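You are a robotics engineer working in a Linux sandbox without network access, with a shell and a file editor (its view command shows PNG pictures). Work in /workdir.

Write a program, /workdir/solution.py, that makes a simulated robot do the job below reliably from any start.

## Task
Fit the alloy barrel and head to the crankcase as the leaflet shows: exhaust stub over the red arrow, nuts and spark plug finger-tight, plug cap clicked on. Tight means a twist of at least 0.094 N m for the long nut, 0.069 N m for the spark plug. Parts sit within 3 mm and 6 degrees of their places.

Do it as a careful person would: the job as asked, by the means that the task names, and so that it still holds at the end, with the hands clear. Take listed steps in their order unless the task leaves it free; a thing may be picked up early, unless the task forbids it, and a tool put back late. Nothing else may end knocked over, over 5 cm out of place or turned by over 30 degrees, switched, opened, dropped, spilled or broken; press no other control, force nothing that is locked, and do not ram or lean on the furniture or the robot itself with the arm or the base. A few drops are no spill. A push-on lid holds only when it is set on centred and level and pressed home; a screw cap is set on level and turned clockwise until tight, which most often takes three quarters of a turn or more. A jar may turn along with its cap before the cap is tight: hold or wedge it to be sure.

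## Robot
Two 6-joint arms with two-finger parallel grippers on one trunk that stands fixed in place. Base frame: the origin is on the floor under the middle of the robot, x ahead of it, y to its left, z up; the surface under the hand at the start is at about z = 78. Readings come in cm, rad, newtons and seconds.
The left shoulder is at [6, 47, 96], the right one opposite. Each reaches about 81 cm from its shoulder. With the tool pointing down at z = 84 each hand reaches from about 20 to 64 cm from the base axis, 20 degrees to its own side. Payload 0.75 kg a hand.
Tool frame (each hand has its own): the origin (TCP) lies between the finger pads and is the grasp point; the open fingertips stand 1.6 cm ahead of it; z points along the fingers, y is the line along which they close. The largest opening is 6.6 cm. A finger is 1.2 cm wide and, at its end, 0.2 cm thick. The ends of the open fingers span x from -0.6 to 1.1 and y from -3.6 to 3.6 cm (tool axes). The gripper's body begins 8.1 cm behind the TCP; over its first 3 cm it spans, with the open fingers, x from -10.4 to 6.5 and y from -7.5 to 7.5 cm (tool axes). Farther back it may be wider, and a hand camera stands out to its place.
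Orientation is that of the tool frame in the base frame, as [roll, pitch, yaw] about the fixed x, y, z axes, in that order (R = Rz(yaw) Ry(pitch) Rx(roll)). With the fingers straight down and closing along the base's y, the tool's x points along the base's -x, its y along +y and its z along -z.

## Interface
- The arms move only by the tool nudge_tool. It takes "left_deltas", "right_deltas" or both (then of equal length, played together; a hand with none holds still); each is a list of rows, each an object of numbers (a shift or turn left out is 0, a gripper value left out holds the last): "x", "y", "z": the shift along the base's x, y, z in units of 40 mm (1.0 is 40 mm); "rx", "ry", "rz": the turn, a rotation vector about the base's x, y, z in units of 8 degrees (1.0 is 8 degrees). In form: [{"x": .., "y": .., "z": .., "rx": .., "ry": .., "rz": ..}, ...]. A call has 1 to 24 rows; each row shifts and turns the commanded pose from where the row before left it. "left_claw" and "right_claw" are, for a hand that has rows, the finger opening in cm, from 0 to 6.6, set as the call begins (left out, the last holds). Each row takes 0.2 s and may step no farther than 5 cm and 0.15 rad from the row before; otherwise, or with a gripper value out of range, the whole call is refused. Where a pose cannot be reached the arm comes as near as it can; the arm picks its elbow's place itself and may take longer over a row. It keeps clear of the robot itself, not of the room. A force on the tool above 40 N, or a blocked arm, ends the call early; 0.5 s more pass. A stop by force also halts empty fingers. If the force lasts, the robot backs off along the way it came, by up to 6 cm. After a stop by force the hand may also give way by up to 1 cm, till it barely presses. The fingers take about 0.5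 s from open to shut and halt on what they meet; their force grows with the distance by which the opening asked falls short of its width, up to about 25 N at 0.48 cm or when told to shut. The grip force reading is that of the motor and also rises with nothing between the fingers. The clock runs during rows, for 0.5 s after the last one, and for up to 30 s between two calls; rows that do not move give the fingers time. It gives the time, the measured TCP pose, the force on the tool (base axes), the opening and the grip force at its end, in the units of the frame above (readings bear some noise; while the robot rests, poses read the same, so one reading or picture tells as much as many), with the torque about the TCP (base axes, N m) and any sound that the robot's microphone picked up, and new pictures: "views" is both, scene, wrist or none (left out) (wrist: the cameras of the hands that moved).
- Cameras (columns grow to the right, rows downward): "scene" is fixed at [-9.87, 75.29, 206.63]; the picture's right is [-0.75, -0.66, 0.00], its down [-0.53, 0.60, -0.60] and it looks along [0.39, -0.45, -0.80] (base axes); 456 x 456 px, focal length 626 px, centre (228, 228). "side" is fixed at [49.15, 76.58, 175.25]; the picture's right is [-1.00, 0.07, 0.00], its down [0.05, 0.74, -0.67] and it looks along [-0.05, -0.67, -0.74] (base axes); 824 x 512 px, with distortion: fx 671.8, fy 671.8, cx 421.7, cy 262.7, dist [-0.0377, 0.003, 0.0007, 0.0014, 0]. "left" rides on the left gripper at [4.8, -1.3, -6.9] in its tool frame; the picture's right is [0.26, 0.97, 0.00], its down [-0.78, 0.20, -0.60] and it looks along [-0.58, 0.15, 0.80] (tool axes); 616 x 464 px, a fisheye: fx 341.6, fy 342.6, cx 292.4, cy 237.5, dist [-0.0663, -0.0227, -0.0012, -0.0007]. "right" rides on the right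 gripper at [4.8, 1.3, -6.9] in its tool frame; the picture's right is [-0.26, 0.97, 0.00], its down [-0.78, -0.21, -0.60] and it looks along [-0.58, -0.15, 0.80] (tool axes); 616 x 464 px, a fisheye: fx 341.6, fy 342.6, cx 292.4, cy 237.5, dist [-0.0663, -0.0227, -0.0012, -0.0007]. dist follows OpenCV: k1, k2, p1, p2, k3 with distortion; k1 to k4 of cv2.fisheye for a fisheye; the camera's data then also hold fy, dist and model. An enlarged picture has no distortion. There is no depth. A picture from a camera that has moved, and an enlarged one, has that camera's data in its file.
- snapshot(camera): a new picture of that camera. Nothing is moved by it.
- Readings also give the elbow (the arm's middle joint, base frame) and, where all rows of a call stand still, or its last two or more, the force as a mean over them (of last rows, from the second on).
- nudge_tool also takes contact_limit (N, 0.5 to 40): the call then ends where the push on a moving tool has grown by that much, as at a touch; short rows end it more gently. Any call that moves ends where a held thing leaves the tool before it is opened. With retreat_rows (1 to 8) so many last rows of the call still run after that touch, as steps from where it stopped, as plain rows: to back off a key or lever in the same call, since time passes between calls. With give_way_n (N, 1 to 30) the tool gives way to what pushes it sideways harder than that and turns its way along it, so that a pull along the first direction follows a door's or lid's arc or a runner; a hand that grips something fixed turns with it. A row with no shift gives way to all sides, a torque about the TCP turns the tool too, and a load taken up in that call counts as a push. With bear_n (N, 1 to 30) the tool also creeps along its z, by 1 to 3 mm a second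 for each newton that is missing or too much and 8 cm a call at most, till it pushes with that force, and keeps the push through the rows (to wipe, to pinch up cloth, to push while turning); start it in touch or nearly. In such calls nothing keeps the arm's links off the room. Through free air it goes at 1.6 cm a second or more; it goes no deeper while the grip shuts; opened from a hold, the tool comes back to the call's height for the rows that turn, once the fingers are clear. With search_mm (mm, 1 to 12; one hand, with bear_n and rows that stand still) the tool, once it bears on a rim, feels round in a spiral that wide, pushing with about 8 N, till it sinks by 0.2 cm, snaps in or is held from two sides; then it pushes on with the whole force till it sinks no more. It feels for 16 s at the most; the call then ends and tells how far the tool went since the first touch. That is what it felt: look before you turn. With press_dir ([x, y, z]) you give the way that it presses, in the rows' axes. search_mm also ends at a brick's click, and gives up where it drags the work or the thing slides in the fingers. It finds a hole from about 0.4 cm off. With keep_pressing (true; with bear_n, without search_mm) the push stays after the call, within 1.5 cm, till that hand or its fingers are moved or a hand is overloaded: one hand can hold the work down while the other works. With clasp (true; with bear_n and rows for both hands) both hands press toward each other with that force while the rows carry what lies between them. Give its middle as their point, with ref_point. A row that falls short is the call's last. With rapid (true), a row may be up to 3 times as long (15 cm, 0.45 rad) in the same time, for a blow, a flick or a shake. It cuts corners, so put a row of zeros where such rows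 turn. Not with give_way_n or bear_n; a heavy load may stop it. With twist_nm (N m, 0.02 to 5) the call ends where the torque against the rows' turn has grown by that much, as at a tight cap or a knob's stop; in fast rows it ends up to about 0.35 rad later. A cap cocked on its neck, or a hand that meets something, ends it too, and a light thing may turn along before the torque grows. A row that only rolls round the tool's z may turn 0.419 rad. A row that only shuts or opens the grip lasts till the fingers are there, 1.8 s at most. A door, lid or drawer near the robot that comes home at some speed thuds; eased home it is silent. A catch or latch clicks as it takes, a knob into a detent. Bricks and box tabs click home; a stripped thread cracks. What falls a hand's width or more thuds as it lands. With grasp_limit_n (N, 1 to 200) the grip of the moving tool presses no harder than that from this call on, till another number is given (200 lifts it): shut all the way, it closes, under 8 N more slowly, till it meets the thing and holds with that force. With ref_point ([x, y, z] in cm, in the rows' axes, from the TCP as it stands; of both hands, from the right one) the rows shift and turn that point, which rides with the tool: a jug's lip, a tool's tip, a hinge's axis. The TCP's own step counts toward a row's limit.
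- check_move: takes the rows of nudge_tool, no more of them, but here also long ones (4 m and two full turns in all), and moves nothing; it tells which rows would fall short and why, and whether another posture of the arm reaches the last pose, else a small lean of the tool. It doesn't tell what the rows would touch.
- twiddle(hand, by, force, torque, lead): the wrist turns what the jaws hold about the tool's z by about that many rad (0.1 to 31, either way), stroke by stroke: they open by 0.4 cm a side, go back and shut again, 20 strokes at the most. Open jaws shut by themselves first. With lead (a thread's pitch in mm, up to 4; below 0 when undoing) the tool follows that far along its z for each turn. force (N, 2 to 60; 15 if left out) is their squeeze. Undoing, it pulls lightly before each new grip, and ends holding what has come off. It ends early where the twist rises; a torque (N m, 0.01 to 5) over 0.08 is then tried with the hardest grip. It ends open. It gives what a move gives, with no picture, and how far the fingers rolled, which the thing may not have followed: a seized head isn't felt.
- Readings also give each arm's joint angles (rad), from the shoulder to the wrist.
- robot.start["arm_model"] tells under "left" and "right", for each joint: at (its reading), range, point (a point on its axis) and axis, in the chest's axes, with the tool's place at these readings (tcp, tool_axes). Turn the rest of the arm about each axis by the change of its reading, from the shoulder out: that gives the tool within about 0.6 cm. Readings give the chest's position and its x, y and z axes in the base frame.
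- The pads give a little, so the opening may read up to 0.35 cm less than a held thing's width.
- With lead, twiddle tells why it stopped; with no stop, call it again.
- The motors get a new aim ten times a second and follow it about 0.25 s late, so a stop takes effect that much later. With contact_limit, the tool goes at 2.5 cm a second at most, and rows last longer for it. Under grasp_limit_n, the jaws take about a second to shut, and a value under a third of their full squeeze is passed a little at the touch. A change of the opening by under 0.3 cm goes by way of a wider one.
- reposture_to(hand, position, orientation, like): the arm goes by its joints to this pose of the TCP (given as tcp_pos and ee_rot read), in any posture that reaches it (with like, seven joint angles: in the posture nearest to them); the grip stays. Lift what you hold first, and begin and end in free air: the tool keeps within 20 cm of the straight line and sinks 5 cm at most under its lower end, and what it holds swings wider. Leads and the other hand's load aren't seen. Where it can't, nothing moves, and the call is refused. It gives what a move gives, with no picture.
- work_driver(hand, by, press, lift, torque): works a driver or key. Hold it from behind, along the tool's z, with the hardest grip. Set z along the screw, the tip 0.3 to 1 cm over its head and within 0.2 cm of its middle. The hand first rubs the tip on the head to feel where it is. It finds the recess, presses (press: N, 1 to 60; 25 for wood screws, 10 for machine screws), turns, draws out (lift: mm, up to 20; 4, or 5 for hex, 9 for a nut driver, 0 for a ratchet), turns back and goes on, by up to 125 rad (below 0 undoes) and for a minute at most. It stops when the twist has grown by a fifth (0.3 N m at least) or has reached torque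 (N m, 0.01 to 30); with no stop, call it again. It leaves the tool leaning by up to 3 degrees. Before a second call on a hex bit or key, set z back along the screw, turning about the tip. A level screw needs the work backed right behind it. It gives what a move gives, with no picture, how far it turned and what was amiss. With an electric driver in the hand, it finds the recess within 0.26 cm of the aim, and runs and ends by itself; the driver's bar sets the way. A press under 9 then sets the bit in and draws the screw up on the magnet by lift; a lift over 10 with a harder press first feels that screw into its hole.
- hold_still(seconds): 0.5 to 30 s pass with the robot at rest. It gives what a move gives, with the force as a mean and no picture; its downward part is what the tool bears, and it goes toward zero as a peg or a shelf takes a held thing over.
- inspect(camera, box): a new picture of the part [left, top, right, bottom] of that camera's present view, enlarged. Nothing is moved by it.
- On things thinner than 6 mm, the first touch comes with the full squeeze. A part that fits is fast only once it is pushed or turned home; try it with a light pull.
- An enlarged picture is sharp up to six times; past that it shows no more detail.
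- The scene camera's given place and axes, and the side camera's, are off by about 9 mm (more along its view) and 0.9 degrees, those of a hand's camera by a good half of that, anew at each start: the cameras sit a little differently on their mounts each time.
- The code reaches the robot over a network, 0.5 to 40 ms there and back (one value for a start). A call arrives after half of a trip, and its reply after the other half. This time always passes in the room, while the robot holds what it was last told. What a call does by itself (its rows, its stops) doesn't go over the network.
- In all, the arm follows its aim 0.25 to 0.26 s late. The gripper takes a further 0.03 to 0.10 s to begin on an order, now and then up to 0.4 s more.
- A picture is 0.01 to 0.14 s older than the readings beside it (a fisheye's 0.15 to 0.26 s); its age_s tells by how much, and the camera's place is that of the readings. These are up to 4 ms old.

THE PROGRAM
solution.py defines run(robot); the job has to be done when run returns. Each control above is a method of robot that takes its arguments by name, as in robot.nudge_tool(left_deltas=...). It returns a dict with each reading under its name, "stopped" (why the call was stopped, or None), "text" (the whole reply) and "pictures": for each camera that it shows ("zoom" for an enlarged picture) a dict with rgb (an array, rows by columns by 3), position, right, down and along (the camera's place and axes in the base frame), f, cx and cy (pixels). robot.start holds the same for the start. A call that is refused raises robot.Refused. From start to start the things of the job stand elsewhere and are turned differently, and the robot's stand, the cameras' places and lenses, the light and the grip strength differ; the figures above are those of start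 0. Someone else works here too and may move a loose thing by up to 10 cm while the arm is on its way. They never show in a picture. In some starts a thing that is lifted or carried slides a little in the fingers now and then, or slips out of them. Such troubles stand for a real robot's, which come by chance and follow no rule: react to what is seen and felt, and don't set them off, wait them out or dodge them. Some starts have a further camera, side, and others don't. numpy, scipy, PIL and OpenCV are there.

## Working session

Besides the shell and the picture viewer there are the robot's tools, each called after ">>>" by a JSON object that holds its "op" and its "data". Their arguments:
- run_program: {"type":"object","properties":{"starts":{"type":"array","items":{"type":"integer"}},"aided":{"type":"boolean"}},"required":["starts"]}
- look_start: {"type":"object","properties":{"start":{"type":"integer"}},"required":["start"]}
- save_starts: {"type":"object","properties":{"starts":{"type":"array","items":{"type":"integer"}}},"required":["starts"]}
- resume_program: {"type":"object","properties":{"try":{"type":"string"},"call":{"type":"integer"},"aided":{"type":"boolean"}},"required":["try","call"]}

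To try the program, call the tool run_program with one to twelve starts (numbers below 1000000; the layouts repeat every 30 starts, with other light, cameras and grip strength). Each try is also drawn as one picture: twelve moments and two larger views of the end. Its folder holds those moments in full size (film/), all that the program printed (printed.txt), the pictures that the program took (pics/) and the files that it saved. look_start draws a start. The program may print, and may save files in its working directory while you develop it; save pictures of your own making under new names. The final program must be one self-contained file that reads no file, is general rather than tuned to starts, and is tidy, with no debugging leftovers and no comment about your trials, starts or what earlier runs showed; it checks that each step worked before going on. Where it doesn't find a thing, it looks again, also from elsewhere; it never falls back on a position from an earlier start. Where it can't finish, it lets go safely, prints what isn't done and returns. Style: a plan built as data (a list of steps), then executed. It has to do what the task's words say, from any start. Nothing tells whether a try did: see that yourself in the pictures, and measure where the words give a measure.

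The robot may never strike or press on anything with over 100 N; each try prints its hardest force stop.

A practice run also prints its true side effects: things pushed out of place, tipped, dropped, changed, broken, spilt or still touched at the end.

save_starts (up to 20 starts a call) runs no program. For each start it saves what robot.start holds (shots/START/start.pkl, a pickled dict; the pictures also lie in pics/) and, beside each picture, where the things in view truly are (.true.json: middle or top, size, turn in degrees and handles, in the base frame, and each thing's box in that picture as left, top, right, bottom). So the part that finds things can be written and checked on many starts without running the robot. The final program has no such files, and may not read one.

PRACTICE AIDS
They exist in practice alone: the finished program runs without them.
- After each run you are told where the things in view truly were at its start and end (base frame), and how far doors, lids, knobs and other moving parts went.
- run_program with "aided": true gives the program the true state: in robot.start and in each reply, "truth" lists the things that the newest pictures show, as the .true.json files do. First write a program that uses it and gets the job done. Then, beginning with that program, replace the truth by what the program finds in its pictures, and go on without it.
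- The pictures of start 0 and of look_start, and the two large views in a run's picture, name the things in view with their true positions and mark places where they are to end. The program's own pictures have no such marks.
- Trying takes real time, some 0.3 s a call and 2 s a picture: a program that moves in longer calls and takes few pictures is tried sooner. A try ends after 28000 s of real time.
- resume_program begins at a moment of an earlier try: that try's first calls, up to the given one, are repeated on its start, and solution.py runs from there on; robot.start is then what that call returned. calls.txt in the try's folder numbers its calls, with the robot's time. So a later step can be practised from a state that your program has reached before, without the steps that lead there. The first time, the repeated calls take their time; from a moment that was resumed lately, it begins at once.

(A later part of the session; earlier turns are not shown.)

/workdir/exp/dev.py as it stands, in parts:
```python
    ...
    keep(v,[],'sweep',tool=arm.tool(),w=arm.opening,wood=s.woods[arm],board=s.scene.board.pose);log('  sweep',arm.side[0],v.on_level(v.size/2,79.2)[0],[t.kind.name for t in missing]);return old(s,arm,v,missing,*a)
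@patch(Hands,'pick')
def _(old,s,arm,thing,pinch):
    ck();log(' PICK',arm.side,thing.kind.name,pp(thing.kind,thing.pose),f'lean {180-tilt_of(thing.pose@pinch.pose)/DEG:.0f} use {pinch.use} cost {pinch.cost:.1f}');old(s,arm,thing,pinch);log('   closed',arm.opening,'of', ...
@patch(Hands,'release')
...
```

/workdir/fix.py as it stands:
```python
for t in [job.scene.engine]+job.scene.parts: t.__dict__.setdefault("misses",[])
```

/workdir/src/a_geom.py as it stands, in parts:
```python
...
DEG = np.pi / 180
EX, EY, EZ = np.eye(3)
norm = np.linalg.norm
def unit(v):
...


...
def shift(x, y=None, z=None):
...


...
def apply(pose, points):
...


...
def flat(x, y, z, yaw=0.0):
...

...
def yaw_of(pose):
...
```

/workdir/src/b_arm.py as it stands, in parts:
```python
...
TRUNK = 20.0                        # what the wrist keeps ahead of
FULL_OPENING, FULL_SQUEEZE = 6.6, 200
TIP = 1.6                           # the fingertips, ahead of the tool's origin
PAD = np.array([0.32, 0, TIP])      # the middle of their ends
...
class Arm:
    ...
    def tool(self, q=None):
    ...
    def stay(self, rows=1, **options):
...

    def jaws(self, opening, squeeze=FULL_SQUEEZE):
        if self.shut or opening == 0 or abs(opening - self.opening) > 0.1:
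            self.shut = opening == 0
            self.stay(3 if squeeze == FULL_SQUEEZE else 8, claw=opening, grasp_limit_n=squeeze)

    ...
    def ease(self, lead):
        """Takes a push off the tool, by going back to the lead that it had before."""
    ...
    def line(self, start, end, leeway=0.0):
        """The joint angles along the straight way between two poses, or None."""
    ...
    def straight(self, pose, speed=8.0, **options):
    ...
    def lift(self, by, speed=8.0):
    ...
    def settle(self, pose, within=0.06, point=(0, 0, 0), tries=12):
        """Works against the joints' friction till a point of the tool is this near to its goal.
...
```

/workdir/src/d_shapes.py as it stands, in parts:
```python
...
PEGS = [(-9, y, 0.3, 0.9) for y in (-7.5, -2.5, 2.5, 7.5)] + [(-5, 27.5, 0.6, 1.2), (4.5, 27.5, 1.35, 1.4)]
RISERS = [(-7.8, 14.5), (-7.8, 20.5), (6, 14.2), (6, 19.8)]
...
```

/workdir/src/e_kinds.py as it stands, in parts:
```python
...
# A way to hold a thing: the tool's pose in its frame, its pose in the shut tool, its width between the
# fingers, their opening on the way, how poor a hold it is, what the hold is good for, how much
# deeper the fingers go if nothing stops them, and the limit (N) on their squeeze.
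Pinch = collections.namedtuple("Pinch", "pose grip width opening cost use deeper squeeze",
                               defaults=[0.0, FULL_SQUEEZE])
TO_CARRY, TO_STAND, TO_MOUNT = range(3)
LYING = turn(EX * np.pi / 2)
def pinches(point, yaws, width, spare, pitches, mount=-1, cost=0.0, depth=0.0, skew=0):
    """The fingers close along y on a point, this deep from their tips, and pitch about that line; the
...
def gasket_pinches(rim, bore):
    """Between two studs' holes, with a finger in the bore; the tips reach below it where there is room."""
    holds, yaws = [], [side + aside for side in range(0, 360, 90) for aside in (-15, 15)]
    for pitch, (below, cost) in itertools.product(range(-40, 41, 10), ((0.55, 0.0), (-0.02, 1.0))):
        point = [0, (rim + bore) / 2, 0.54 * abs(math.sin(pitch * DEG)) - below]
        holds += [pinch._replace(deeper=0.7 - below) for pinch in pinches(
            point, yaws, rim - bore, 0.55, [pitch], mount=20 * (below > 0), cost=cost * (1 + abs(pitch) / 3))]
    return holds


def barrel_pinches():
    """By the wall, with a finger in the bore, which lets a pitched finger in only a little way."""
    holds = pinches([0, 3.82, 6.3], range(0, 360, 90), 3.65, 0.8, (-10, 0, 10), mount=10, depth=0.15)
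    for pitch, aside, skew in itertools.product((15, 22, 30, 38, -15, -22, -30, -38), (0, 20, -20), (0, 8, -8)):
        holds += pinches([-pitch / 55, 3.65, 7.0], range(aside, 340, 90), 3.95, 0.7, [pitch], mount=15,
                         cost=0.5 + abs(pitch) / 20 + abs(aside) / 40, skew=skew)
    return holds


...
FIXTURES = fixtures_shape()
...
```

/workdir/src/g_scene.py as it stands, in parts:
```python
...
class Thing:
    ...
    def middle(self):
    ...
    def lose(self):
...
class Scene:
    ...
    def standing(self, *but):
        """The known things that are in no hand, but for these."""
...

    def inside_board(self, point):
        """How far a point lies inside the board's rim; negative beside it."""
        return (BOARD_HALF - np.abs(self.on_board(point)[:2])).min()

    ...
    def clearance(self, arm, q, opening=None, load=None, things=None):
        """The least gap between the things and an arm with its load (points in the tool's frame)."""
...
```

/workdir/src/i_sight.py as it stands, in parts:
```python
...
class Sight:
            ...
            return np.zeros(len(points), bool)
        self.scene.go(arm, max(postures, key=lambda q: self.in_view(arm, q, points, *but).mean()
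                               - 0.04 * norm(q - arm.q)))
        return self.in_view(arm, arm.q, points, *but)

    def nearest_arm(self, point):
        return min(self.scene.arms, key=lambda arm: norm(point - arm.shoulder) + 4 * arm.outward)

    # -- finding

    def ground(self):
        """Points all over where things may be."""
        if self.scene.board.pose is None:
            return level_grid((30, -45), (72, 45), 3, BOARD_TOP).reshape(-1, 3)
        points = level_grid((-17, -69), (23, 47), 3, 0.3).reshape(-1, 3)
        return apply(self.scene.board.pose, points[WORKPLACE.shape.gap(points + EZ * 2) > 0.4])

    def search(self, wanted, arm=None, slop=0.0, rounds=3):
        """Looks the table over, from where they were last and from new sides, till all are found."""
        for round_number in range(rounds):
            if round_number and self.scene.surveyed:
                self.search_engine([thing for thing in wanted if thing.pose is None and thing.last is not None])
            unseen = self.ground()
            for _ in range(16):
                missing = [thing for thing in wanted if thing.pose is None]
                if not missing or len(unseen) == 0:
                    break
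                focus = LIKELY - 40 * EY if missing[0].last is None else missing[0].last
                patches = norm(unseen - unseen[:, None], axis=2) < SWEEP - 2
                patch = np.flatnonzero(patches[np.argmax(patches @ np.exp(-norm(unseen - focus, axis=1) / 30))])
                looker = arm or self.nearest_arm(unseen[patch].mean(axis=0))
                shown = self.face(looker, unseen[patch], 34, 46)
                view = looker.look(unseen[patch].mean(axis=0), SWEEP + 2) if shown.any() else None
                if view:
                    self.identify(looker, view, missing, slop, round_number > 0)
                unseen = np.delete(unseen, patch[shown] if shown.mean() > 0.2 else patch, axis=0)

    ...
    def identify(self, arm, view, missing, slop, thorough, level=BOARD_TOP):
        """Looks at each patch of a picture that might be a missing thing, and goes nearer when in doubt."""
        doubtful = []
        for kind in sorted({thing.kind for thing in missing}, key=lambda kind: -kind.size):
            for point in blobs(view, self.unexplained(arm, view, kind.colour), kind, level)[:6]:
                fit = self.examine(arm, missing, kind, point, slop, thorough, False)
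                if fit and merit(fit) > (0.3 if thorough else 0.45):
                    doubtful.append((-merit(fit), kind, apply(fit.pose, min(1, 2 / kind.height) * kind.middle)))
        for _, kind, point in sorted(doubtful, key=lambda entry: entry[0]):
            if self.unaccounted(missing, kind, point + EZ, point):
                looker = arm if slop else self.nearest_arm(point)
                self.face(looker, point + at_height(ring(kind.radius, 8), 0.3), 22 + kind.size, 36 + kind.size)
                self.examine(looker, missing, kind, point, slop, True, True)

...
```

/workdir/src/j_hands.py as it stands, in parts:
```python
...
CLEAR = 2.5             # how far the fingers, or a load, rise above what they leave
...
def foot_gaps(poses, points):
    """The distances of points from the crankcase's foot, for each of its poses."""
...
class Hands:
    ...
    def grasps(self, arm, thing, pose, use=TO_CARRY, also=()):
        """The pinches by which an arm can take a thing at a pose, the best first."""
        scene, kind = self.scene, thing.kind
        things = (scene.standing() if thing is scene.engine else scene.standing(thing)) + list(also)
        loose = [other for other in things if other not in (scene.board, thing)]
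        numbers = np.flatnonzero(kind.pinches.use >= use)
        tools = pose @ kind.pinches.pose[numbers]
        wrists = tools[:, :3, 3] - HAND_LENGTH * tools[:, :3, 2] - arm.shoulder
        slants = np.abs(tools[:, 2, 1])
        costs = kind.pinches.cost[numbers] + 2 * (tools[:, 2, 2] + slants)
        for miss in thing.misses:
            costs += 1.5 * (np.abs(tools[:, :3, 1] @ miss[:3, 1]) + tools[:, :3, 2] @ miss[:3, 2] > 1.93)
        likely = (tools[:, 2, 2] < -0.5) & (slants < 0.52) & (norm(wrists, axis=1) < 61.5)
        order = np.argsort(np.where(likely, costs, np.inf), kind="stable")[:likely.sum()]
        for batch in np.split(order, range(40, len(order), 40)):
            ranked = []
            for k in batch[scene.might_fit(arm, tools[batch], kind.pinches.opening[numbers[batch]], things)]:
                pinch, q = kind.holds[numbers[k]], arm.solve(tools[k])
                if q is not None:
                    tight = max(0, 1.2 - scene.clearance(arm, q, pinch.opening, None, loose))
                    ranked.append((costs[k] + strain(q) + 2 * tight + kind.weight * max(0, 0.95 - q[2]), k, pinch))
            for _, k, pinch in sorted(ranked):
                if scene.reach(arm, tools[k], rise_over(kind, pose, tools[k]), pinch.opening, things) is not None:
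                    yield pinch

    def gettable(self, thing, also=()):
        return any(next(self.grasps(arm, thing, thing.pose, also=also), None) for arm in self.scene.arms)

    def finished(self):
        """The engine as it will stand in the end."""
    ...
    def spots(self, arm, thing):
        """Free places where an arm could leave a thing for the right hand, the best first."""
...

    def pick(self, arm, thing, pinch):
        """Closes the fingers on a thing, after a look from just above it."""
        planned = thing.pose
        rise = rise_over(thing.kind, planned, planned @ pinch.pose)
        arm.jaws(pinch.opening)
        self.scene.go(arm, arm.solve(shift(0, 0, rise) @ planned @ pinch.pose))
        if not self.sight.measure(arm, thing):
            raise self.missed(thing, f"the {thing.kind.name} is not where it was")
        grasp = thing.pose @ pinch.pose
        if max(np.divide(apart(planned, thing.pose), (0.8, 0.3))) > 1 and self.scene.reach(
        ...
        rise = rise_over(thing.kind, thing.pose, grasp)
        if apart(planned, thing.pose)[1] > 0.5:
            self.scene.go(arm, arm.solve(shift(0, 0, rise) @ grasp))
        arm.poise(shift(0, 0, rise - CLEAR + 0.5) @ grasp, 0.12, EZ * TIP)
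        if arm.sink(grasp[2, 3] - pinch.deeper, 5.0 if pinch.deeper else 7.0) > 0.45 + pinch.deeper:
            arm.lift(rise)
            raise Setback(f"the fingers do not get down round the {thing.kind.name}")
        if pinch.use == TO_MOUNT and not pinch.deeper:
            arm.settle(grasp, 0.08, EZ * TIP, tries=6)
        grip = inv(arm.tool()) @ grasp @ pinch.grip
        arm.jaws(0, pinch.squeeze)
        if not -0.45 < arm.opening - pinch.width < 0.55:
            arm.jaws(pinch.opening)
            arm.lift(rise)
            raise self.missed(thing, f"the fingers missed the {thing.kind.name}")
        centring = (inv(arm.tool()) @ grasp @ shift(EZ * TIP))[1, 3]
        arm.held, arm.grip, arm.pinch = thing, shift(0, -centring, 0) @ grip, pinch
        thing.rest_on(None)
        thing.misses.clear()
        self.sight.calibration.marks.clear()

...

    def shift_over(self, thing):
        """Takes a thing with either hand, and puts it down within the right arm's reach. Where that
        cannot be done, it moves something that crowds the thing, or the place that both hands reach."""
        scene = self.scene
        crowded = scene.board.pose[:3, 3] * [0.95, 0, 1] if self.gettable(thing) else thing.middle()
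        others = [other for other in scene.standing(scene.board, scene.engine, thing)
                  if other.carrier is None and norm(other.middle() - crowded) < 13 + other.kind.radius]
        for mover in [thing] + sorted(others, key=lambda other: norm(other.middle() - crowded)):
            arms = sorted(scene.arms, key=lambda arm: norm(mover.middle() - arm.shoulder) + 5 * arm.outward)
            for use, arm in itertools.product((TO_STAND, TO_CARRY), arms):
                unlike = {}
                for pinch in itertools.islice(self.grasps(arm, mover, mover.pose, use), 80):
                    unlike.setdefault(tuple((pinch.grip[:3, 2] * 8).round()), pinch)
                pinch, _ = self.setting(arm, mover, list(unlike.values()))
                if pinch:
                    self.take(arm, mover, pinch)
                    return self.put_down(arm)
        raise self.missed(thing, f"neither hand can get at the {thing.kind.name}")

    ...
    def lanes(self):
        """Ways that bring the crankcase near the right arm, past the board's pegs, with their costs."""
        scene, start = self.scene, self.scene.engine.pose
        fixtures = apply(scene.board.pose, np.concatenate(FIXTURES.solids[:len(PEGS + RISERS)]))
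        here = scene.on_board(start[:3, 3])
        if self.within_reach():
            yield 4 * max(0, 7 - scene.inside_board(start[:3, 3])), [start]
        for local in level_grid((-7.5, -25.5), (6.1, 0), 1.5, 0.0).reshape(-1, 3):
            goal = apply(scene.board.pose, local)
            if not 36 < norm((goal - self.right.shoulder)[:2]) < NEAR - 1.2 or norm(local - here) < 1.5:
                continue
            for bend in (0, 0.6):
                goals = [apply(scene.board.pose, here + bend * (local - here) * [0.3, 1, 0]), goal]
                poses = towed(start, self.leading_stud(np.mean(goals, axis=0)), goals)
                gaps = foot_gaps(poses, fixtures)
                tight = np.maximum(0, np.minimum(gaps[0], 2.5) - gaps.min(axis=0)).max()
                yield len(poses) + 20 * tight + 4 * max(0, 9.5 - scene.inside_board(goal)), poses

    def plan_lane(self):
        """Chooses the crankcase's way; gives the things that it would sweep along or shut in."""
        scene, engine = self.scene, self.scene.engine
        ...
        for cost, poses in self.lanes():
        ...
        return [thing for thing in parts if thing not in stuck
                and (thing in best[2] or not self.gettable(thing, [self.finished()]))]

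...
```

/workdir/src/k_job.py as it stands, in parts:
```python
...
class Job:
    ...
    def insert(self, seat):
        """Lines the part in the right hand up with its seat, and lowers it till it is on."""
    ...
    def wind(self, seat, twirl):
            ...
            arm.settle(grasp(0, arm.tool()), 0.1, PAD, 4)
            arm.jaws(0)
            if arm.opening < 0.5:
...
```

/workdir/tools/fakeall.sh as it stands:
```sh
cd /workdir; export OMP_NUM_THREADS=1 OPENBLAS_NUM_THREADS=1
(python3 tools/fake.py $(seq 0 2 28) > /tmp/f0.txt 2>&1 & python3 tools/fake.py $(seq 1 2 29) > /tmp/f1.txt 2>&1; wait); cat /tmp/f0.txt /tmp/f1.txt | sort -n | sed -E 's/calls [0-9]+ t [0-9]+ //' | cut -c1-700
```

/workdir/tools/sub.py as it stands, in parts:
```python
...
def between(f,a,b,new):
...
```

```bash
cd /workdir; export OMP_NUM_THREADS=1 OPENBLAS_NUM_THREADS=1
cat > /tmp/e8.py <<'E'
import sys;sys.path.insert(0,'tools');from sub import *
sub('b','''    def jaws(self, opening, squeeze=FULL_SQUEEZE):''','''    def jaws(self, opening):''')
sub('b','self.stay(3 if squeeze == FULL_SQUEEZE else 8, claw=opening, grasp_limit_n=squeeze)','self.stay(3, claw=opening)')
sub('b','FULL_OPENING, FULL_SQUEEZE = 6.6, 200\n','FULL_OPENING = 6.6\n')
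sub('e','''what the hold is good for, how much
# deeper the fingers go if nothing stops them, and the limit (N) on their squeeze.
Pinch = collections.namedtuple("Pinch", "pose grip width opening cost use deeper squeeze",
                               defaults=[0.0, FULL_SQUEEZE])''','''what the hold is good for, and how much
# deeper the fingers go if nothing stops them.
Pinch = collections.namedtuple("Pinch", "pose grip width opening cost use deeper", defaults=[0.0])''')
sub('e','TO_CARRY, TO_STAND, TO_MOUNT = range(3)','TO_DRAG, TO_CARRY, TO_STAND, TO_MOUNT = range(-1, 3)')
between('e','''    """Between two studs' holes''','''def barrel_pinches''','''    """Between two studs' holes, with a finger in the bore. Unless the tips have room to reach below it,
    the hand must stand square on it; else it can only drag it, with both tips in the bore."""
    yaws = [side + aside for side in range(0, 360, 90) for aside in (-15, 15)]
    holds = [pinch._replace(deeper=0.35)
             for pinch in pinches([0, (rim + bore) / 2, 0.02], yaws, rim - bore, 0.55, [0], mount=0, cost=1.0)]
    for pitch in range(-40, 41, 10):
        corner = 0.54 * abs(math.sin(pitch * DEG))
        holds += [pinch._replace(deeper=0.15) for pinch in pinches(
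            [0, (rim + bore) / 2, corner - 0.55], yaws, rim - bore, 0.55, [pitch], mount=20)]
        holds += [pinch._replace(use=TO_DRAG, deeper=1.5) for skew in (0, 20, -20) for pinch in pinches(
            EZ * (corner + 0.3), range(0, 180, 20), 0.0, 0.1, [pitch], skew=skew)]
    return holds


''')
sub('j','''        numbers = np.flatnonzero(kind.pinches.use >= use)''','''        numbers = np.flatnonzero(kind.pinches.use == use if use == TO_DRAG else kind.pinches.use >= use)''')
sub('j','''    def gettable(self, thing, also=()):
        return any(next(self.grasps(arm, thing, thing.pose, also=also), None) for arm in self.scene.arms)
''','''    def gettable(self, thing, pose=None, also=()):
        pose = thing.pose if pose is None else pose
        return any(next(self.grasps(arm, thing, pose, also=also), None) for arm in self.scene.arms)
''')
sub('j','self.gettable(thing, [self.finished()])','self.gettable(thing, also=[self.finished()])')
sub('j','''    def pick(self, arm, thing, pinch):
        """Closes the fingers on a thing, after a look from just above it."""''','''    def approach(self, arm, thing, pinch):
        """Lowers the fingers round a thing, after a look from just above it; gives the pose aimed at."""''')
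sub('j','''            arm.settle(grasp, 0.08, EZ * TIP, tries=6)
''','''            arm.settle(grasp, 0.08, EZ * TIP, tries=6)
        return grasp

    def pick(self, arm, thing, pinch):
        grasp = self.approach(arm, thing, pinch)
''')
sub('j','arm.jaws(0, pinch.squeeze)','arm.jaws(0)')
sub('j','''    def shift_over(self, thing):''','''    def drags(self, thing):
        """Arms, pinches and shifts by which a gasket can be drawn to where a hand can take it."""
        scene, start = self.scene, thing.middle()
        obstacles = cKDTree(np.concatenate([scene.pegs()] + [
            apply(other.pose, other.kind.skin) for other in scene.standing(thing, scene.board)])[:, :2])
        for arm in scene.nearest_arms(start):
            choice = list(itertools.islice(self.grasps(arm, thing, thing.pose, TO_DRAG), 8))
            for spot in sorted(self.spots(arm, thing), key=lambda spot: norm(spot - start))[:200:2] if choice else ():
                gaps = obstacles.query(np.linspace(start, spot, 15)[:, :2])[0]
                heading = unit((spot - start) * [1, 1, 0])
                if (spot[2] < start[2] and gaps.min() > min(gaps[0] - 0.2, thing.kind.foot)
                        and self.gettable(thing, flat(*spot, yaw_of(thing.pose)))):
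                    way = shift(heading * (norm(spot - start) + 2.5))
                    for pinch in choice:
                        path = arm.line(thing.pose @ pinch.pose, way @ thing.pose @ pinch.pose)
                        if path and all(scene.clearance(arm, q, 0.2, None, scene.standing(thing)) > 0 for q in path):
                            yield arm, pinch, way

    def drag(self, thing, arm, pinch, way):
        """Draws a gasket along, with the fingertips bearing lightly on the board inside it."""
        self.approach(arm, thing, pinch)
        lead = arm.lead()
        arm.lift(-0.7, 3.0)
        arm.straight(way @ arm.tool(), 3.0)
        arm.ease(lead)
        arm.lift(CLEAR + 2)
        thing.pose = way @ thing.pose
        thing.lose()

    def shift_over(self, thing):''')
sub('j','''        crowded = scene.board.pose''','''        drag = None if self.gettable(thing) else next(self.drags(thing), None)
        if drag:
            return self.drag(thing, *drag)
        crowded = scene.board.pose''')
sub('j','''            arms = sorted(scene.arms, key=lambda arm: norm(mover.middle() - arm.shoulder) + 5 * arm.outward)
            for use, arm in itertools.product((TO_STAND, TO_CARRY), arms):''','''            for use, arm in itertools.product((TO_STAND, TO_CARRY), scene.nearest_arms(mover.middle())):''')
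sub('j','''        fixtures = apply(scene.board.pose, np.concatenate(FIXTURES.solids[:len(PEGS + RISERS)]))
''','')
sub('j','foot_gaps(poses, fixtures)','foot_gaps(poses, scene.pegs())')
sub('g','''    def inside_board(self''','''    def pegs(self):
        """The corners of the pegs and blocks that stand on the board."""
        return apply(self.board.pose, np.concatenate(FIXTURES.solids[:len(PEGS + RISERS)]))

    def nearest_arms(self, point):
        return sorted(self.arms, key=lambda arm: norm(point - arm.shoulder) + 5 * arm.outward)

    def inside_board(self''')
between('i','''    def nearest_arm(self''','''    # -- finding''','')
s=open('src/i_sight.py').read();s=s.replace('self.nearest_arm(unseen[patch].mean(axis=0))','self.scene.nearest_arms(unseen[patch].mean(axis=0))[0]').replace('self.nearest_arm(point)','self.scene.nearest_arms(point)[0]');open('src/i_sight.py','w').write(s)
E
python3 /tmp/e8.py; sed -i "s/@patch(Hands,'pick')/@patch(Hands,'approach')/; s/old(s,arm,thing,pinch);log('   closed',arm.opening,'of',round(pinch.width,2))/return old(s,arm,thing,pinch)/" exp/dev.py; grep -n "joint 5" runs/038_start387/log.txt | head -2 | cut -c90-330; bash tools/fakeall.sh | grep -v " ok " | cut -c1-400
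```

```text
row 21 (row 21: joint 5 at its end (1 is at the shoulder); short by 0.8 cm and 0.052 rad)
row 4 (row 4: joint 5 at its end (1 is at the shoulder); short by 0.5 cm and 0.052 rad)
23 FAIL run a long nut down: neither hand can get at the long nut cpu 16 R:barrel(60,-24)L10>(43,-44) R:head(42,-16)L0>(53,-58) R:nut(40,-25)L0>(49,-34) L:nut(42,7)L0>(38,0) R:crankc(54,4)L38>(53,-5) R:crankc(52,-4)L30>(51,-13) R:crankc(50,-13)L30>(43,-18) R:crankc(45,-19)L30>(43,-20) L:gasket(41,22)L10>(48,-2) R:gasket(48,-2)L0! R:barrel(43,-44)L0! L:gasket(55,21)L10>(48,-1) R:gasket(48,-1)L0! R:
27 FAIL fit the base gasket: neither hand can get at the base gasket cpu 14 R:barrel(66,-20)L30>(44,-50) R:head(47,-21)L0>(58,-61) R:crankc(59,-1)L38>(58,-10) R:crankc(57,-9)L30>(56,-18) R:crankc(55,-18)L30>(48,-24) R:crankc(50,-24)L30>(46,-26) L:nut(41,7)L8>(43,-2) R:nut(43,-2)L8>(54,-40)
```

```bash
cd /workdir && wc -l src/*.py
```

```text
   223 src/a_geom.py
   320 src/b_arm.py
   163 src/c_fit.py
   144 src/d_shapes.py
   111 src/e_kinds.py
    74 src/f_calibrate.py
   229 src/g_scene.py
   175 src/h_recognise.py
   319 src/i_sight.py
   412 src/j_hands.py
   293 src/k_job.py
  2463 total
```

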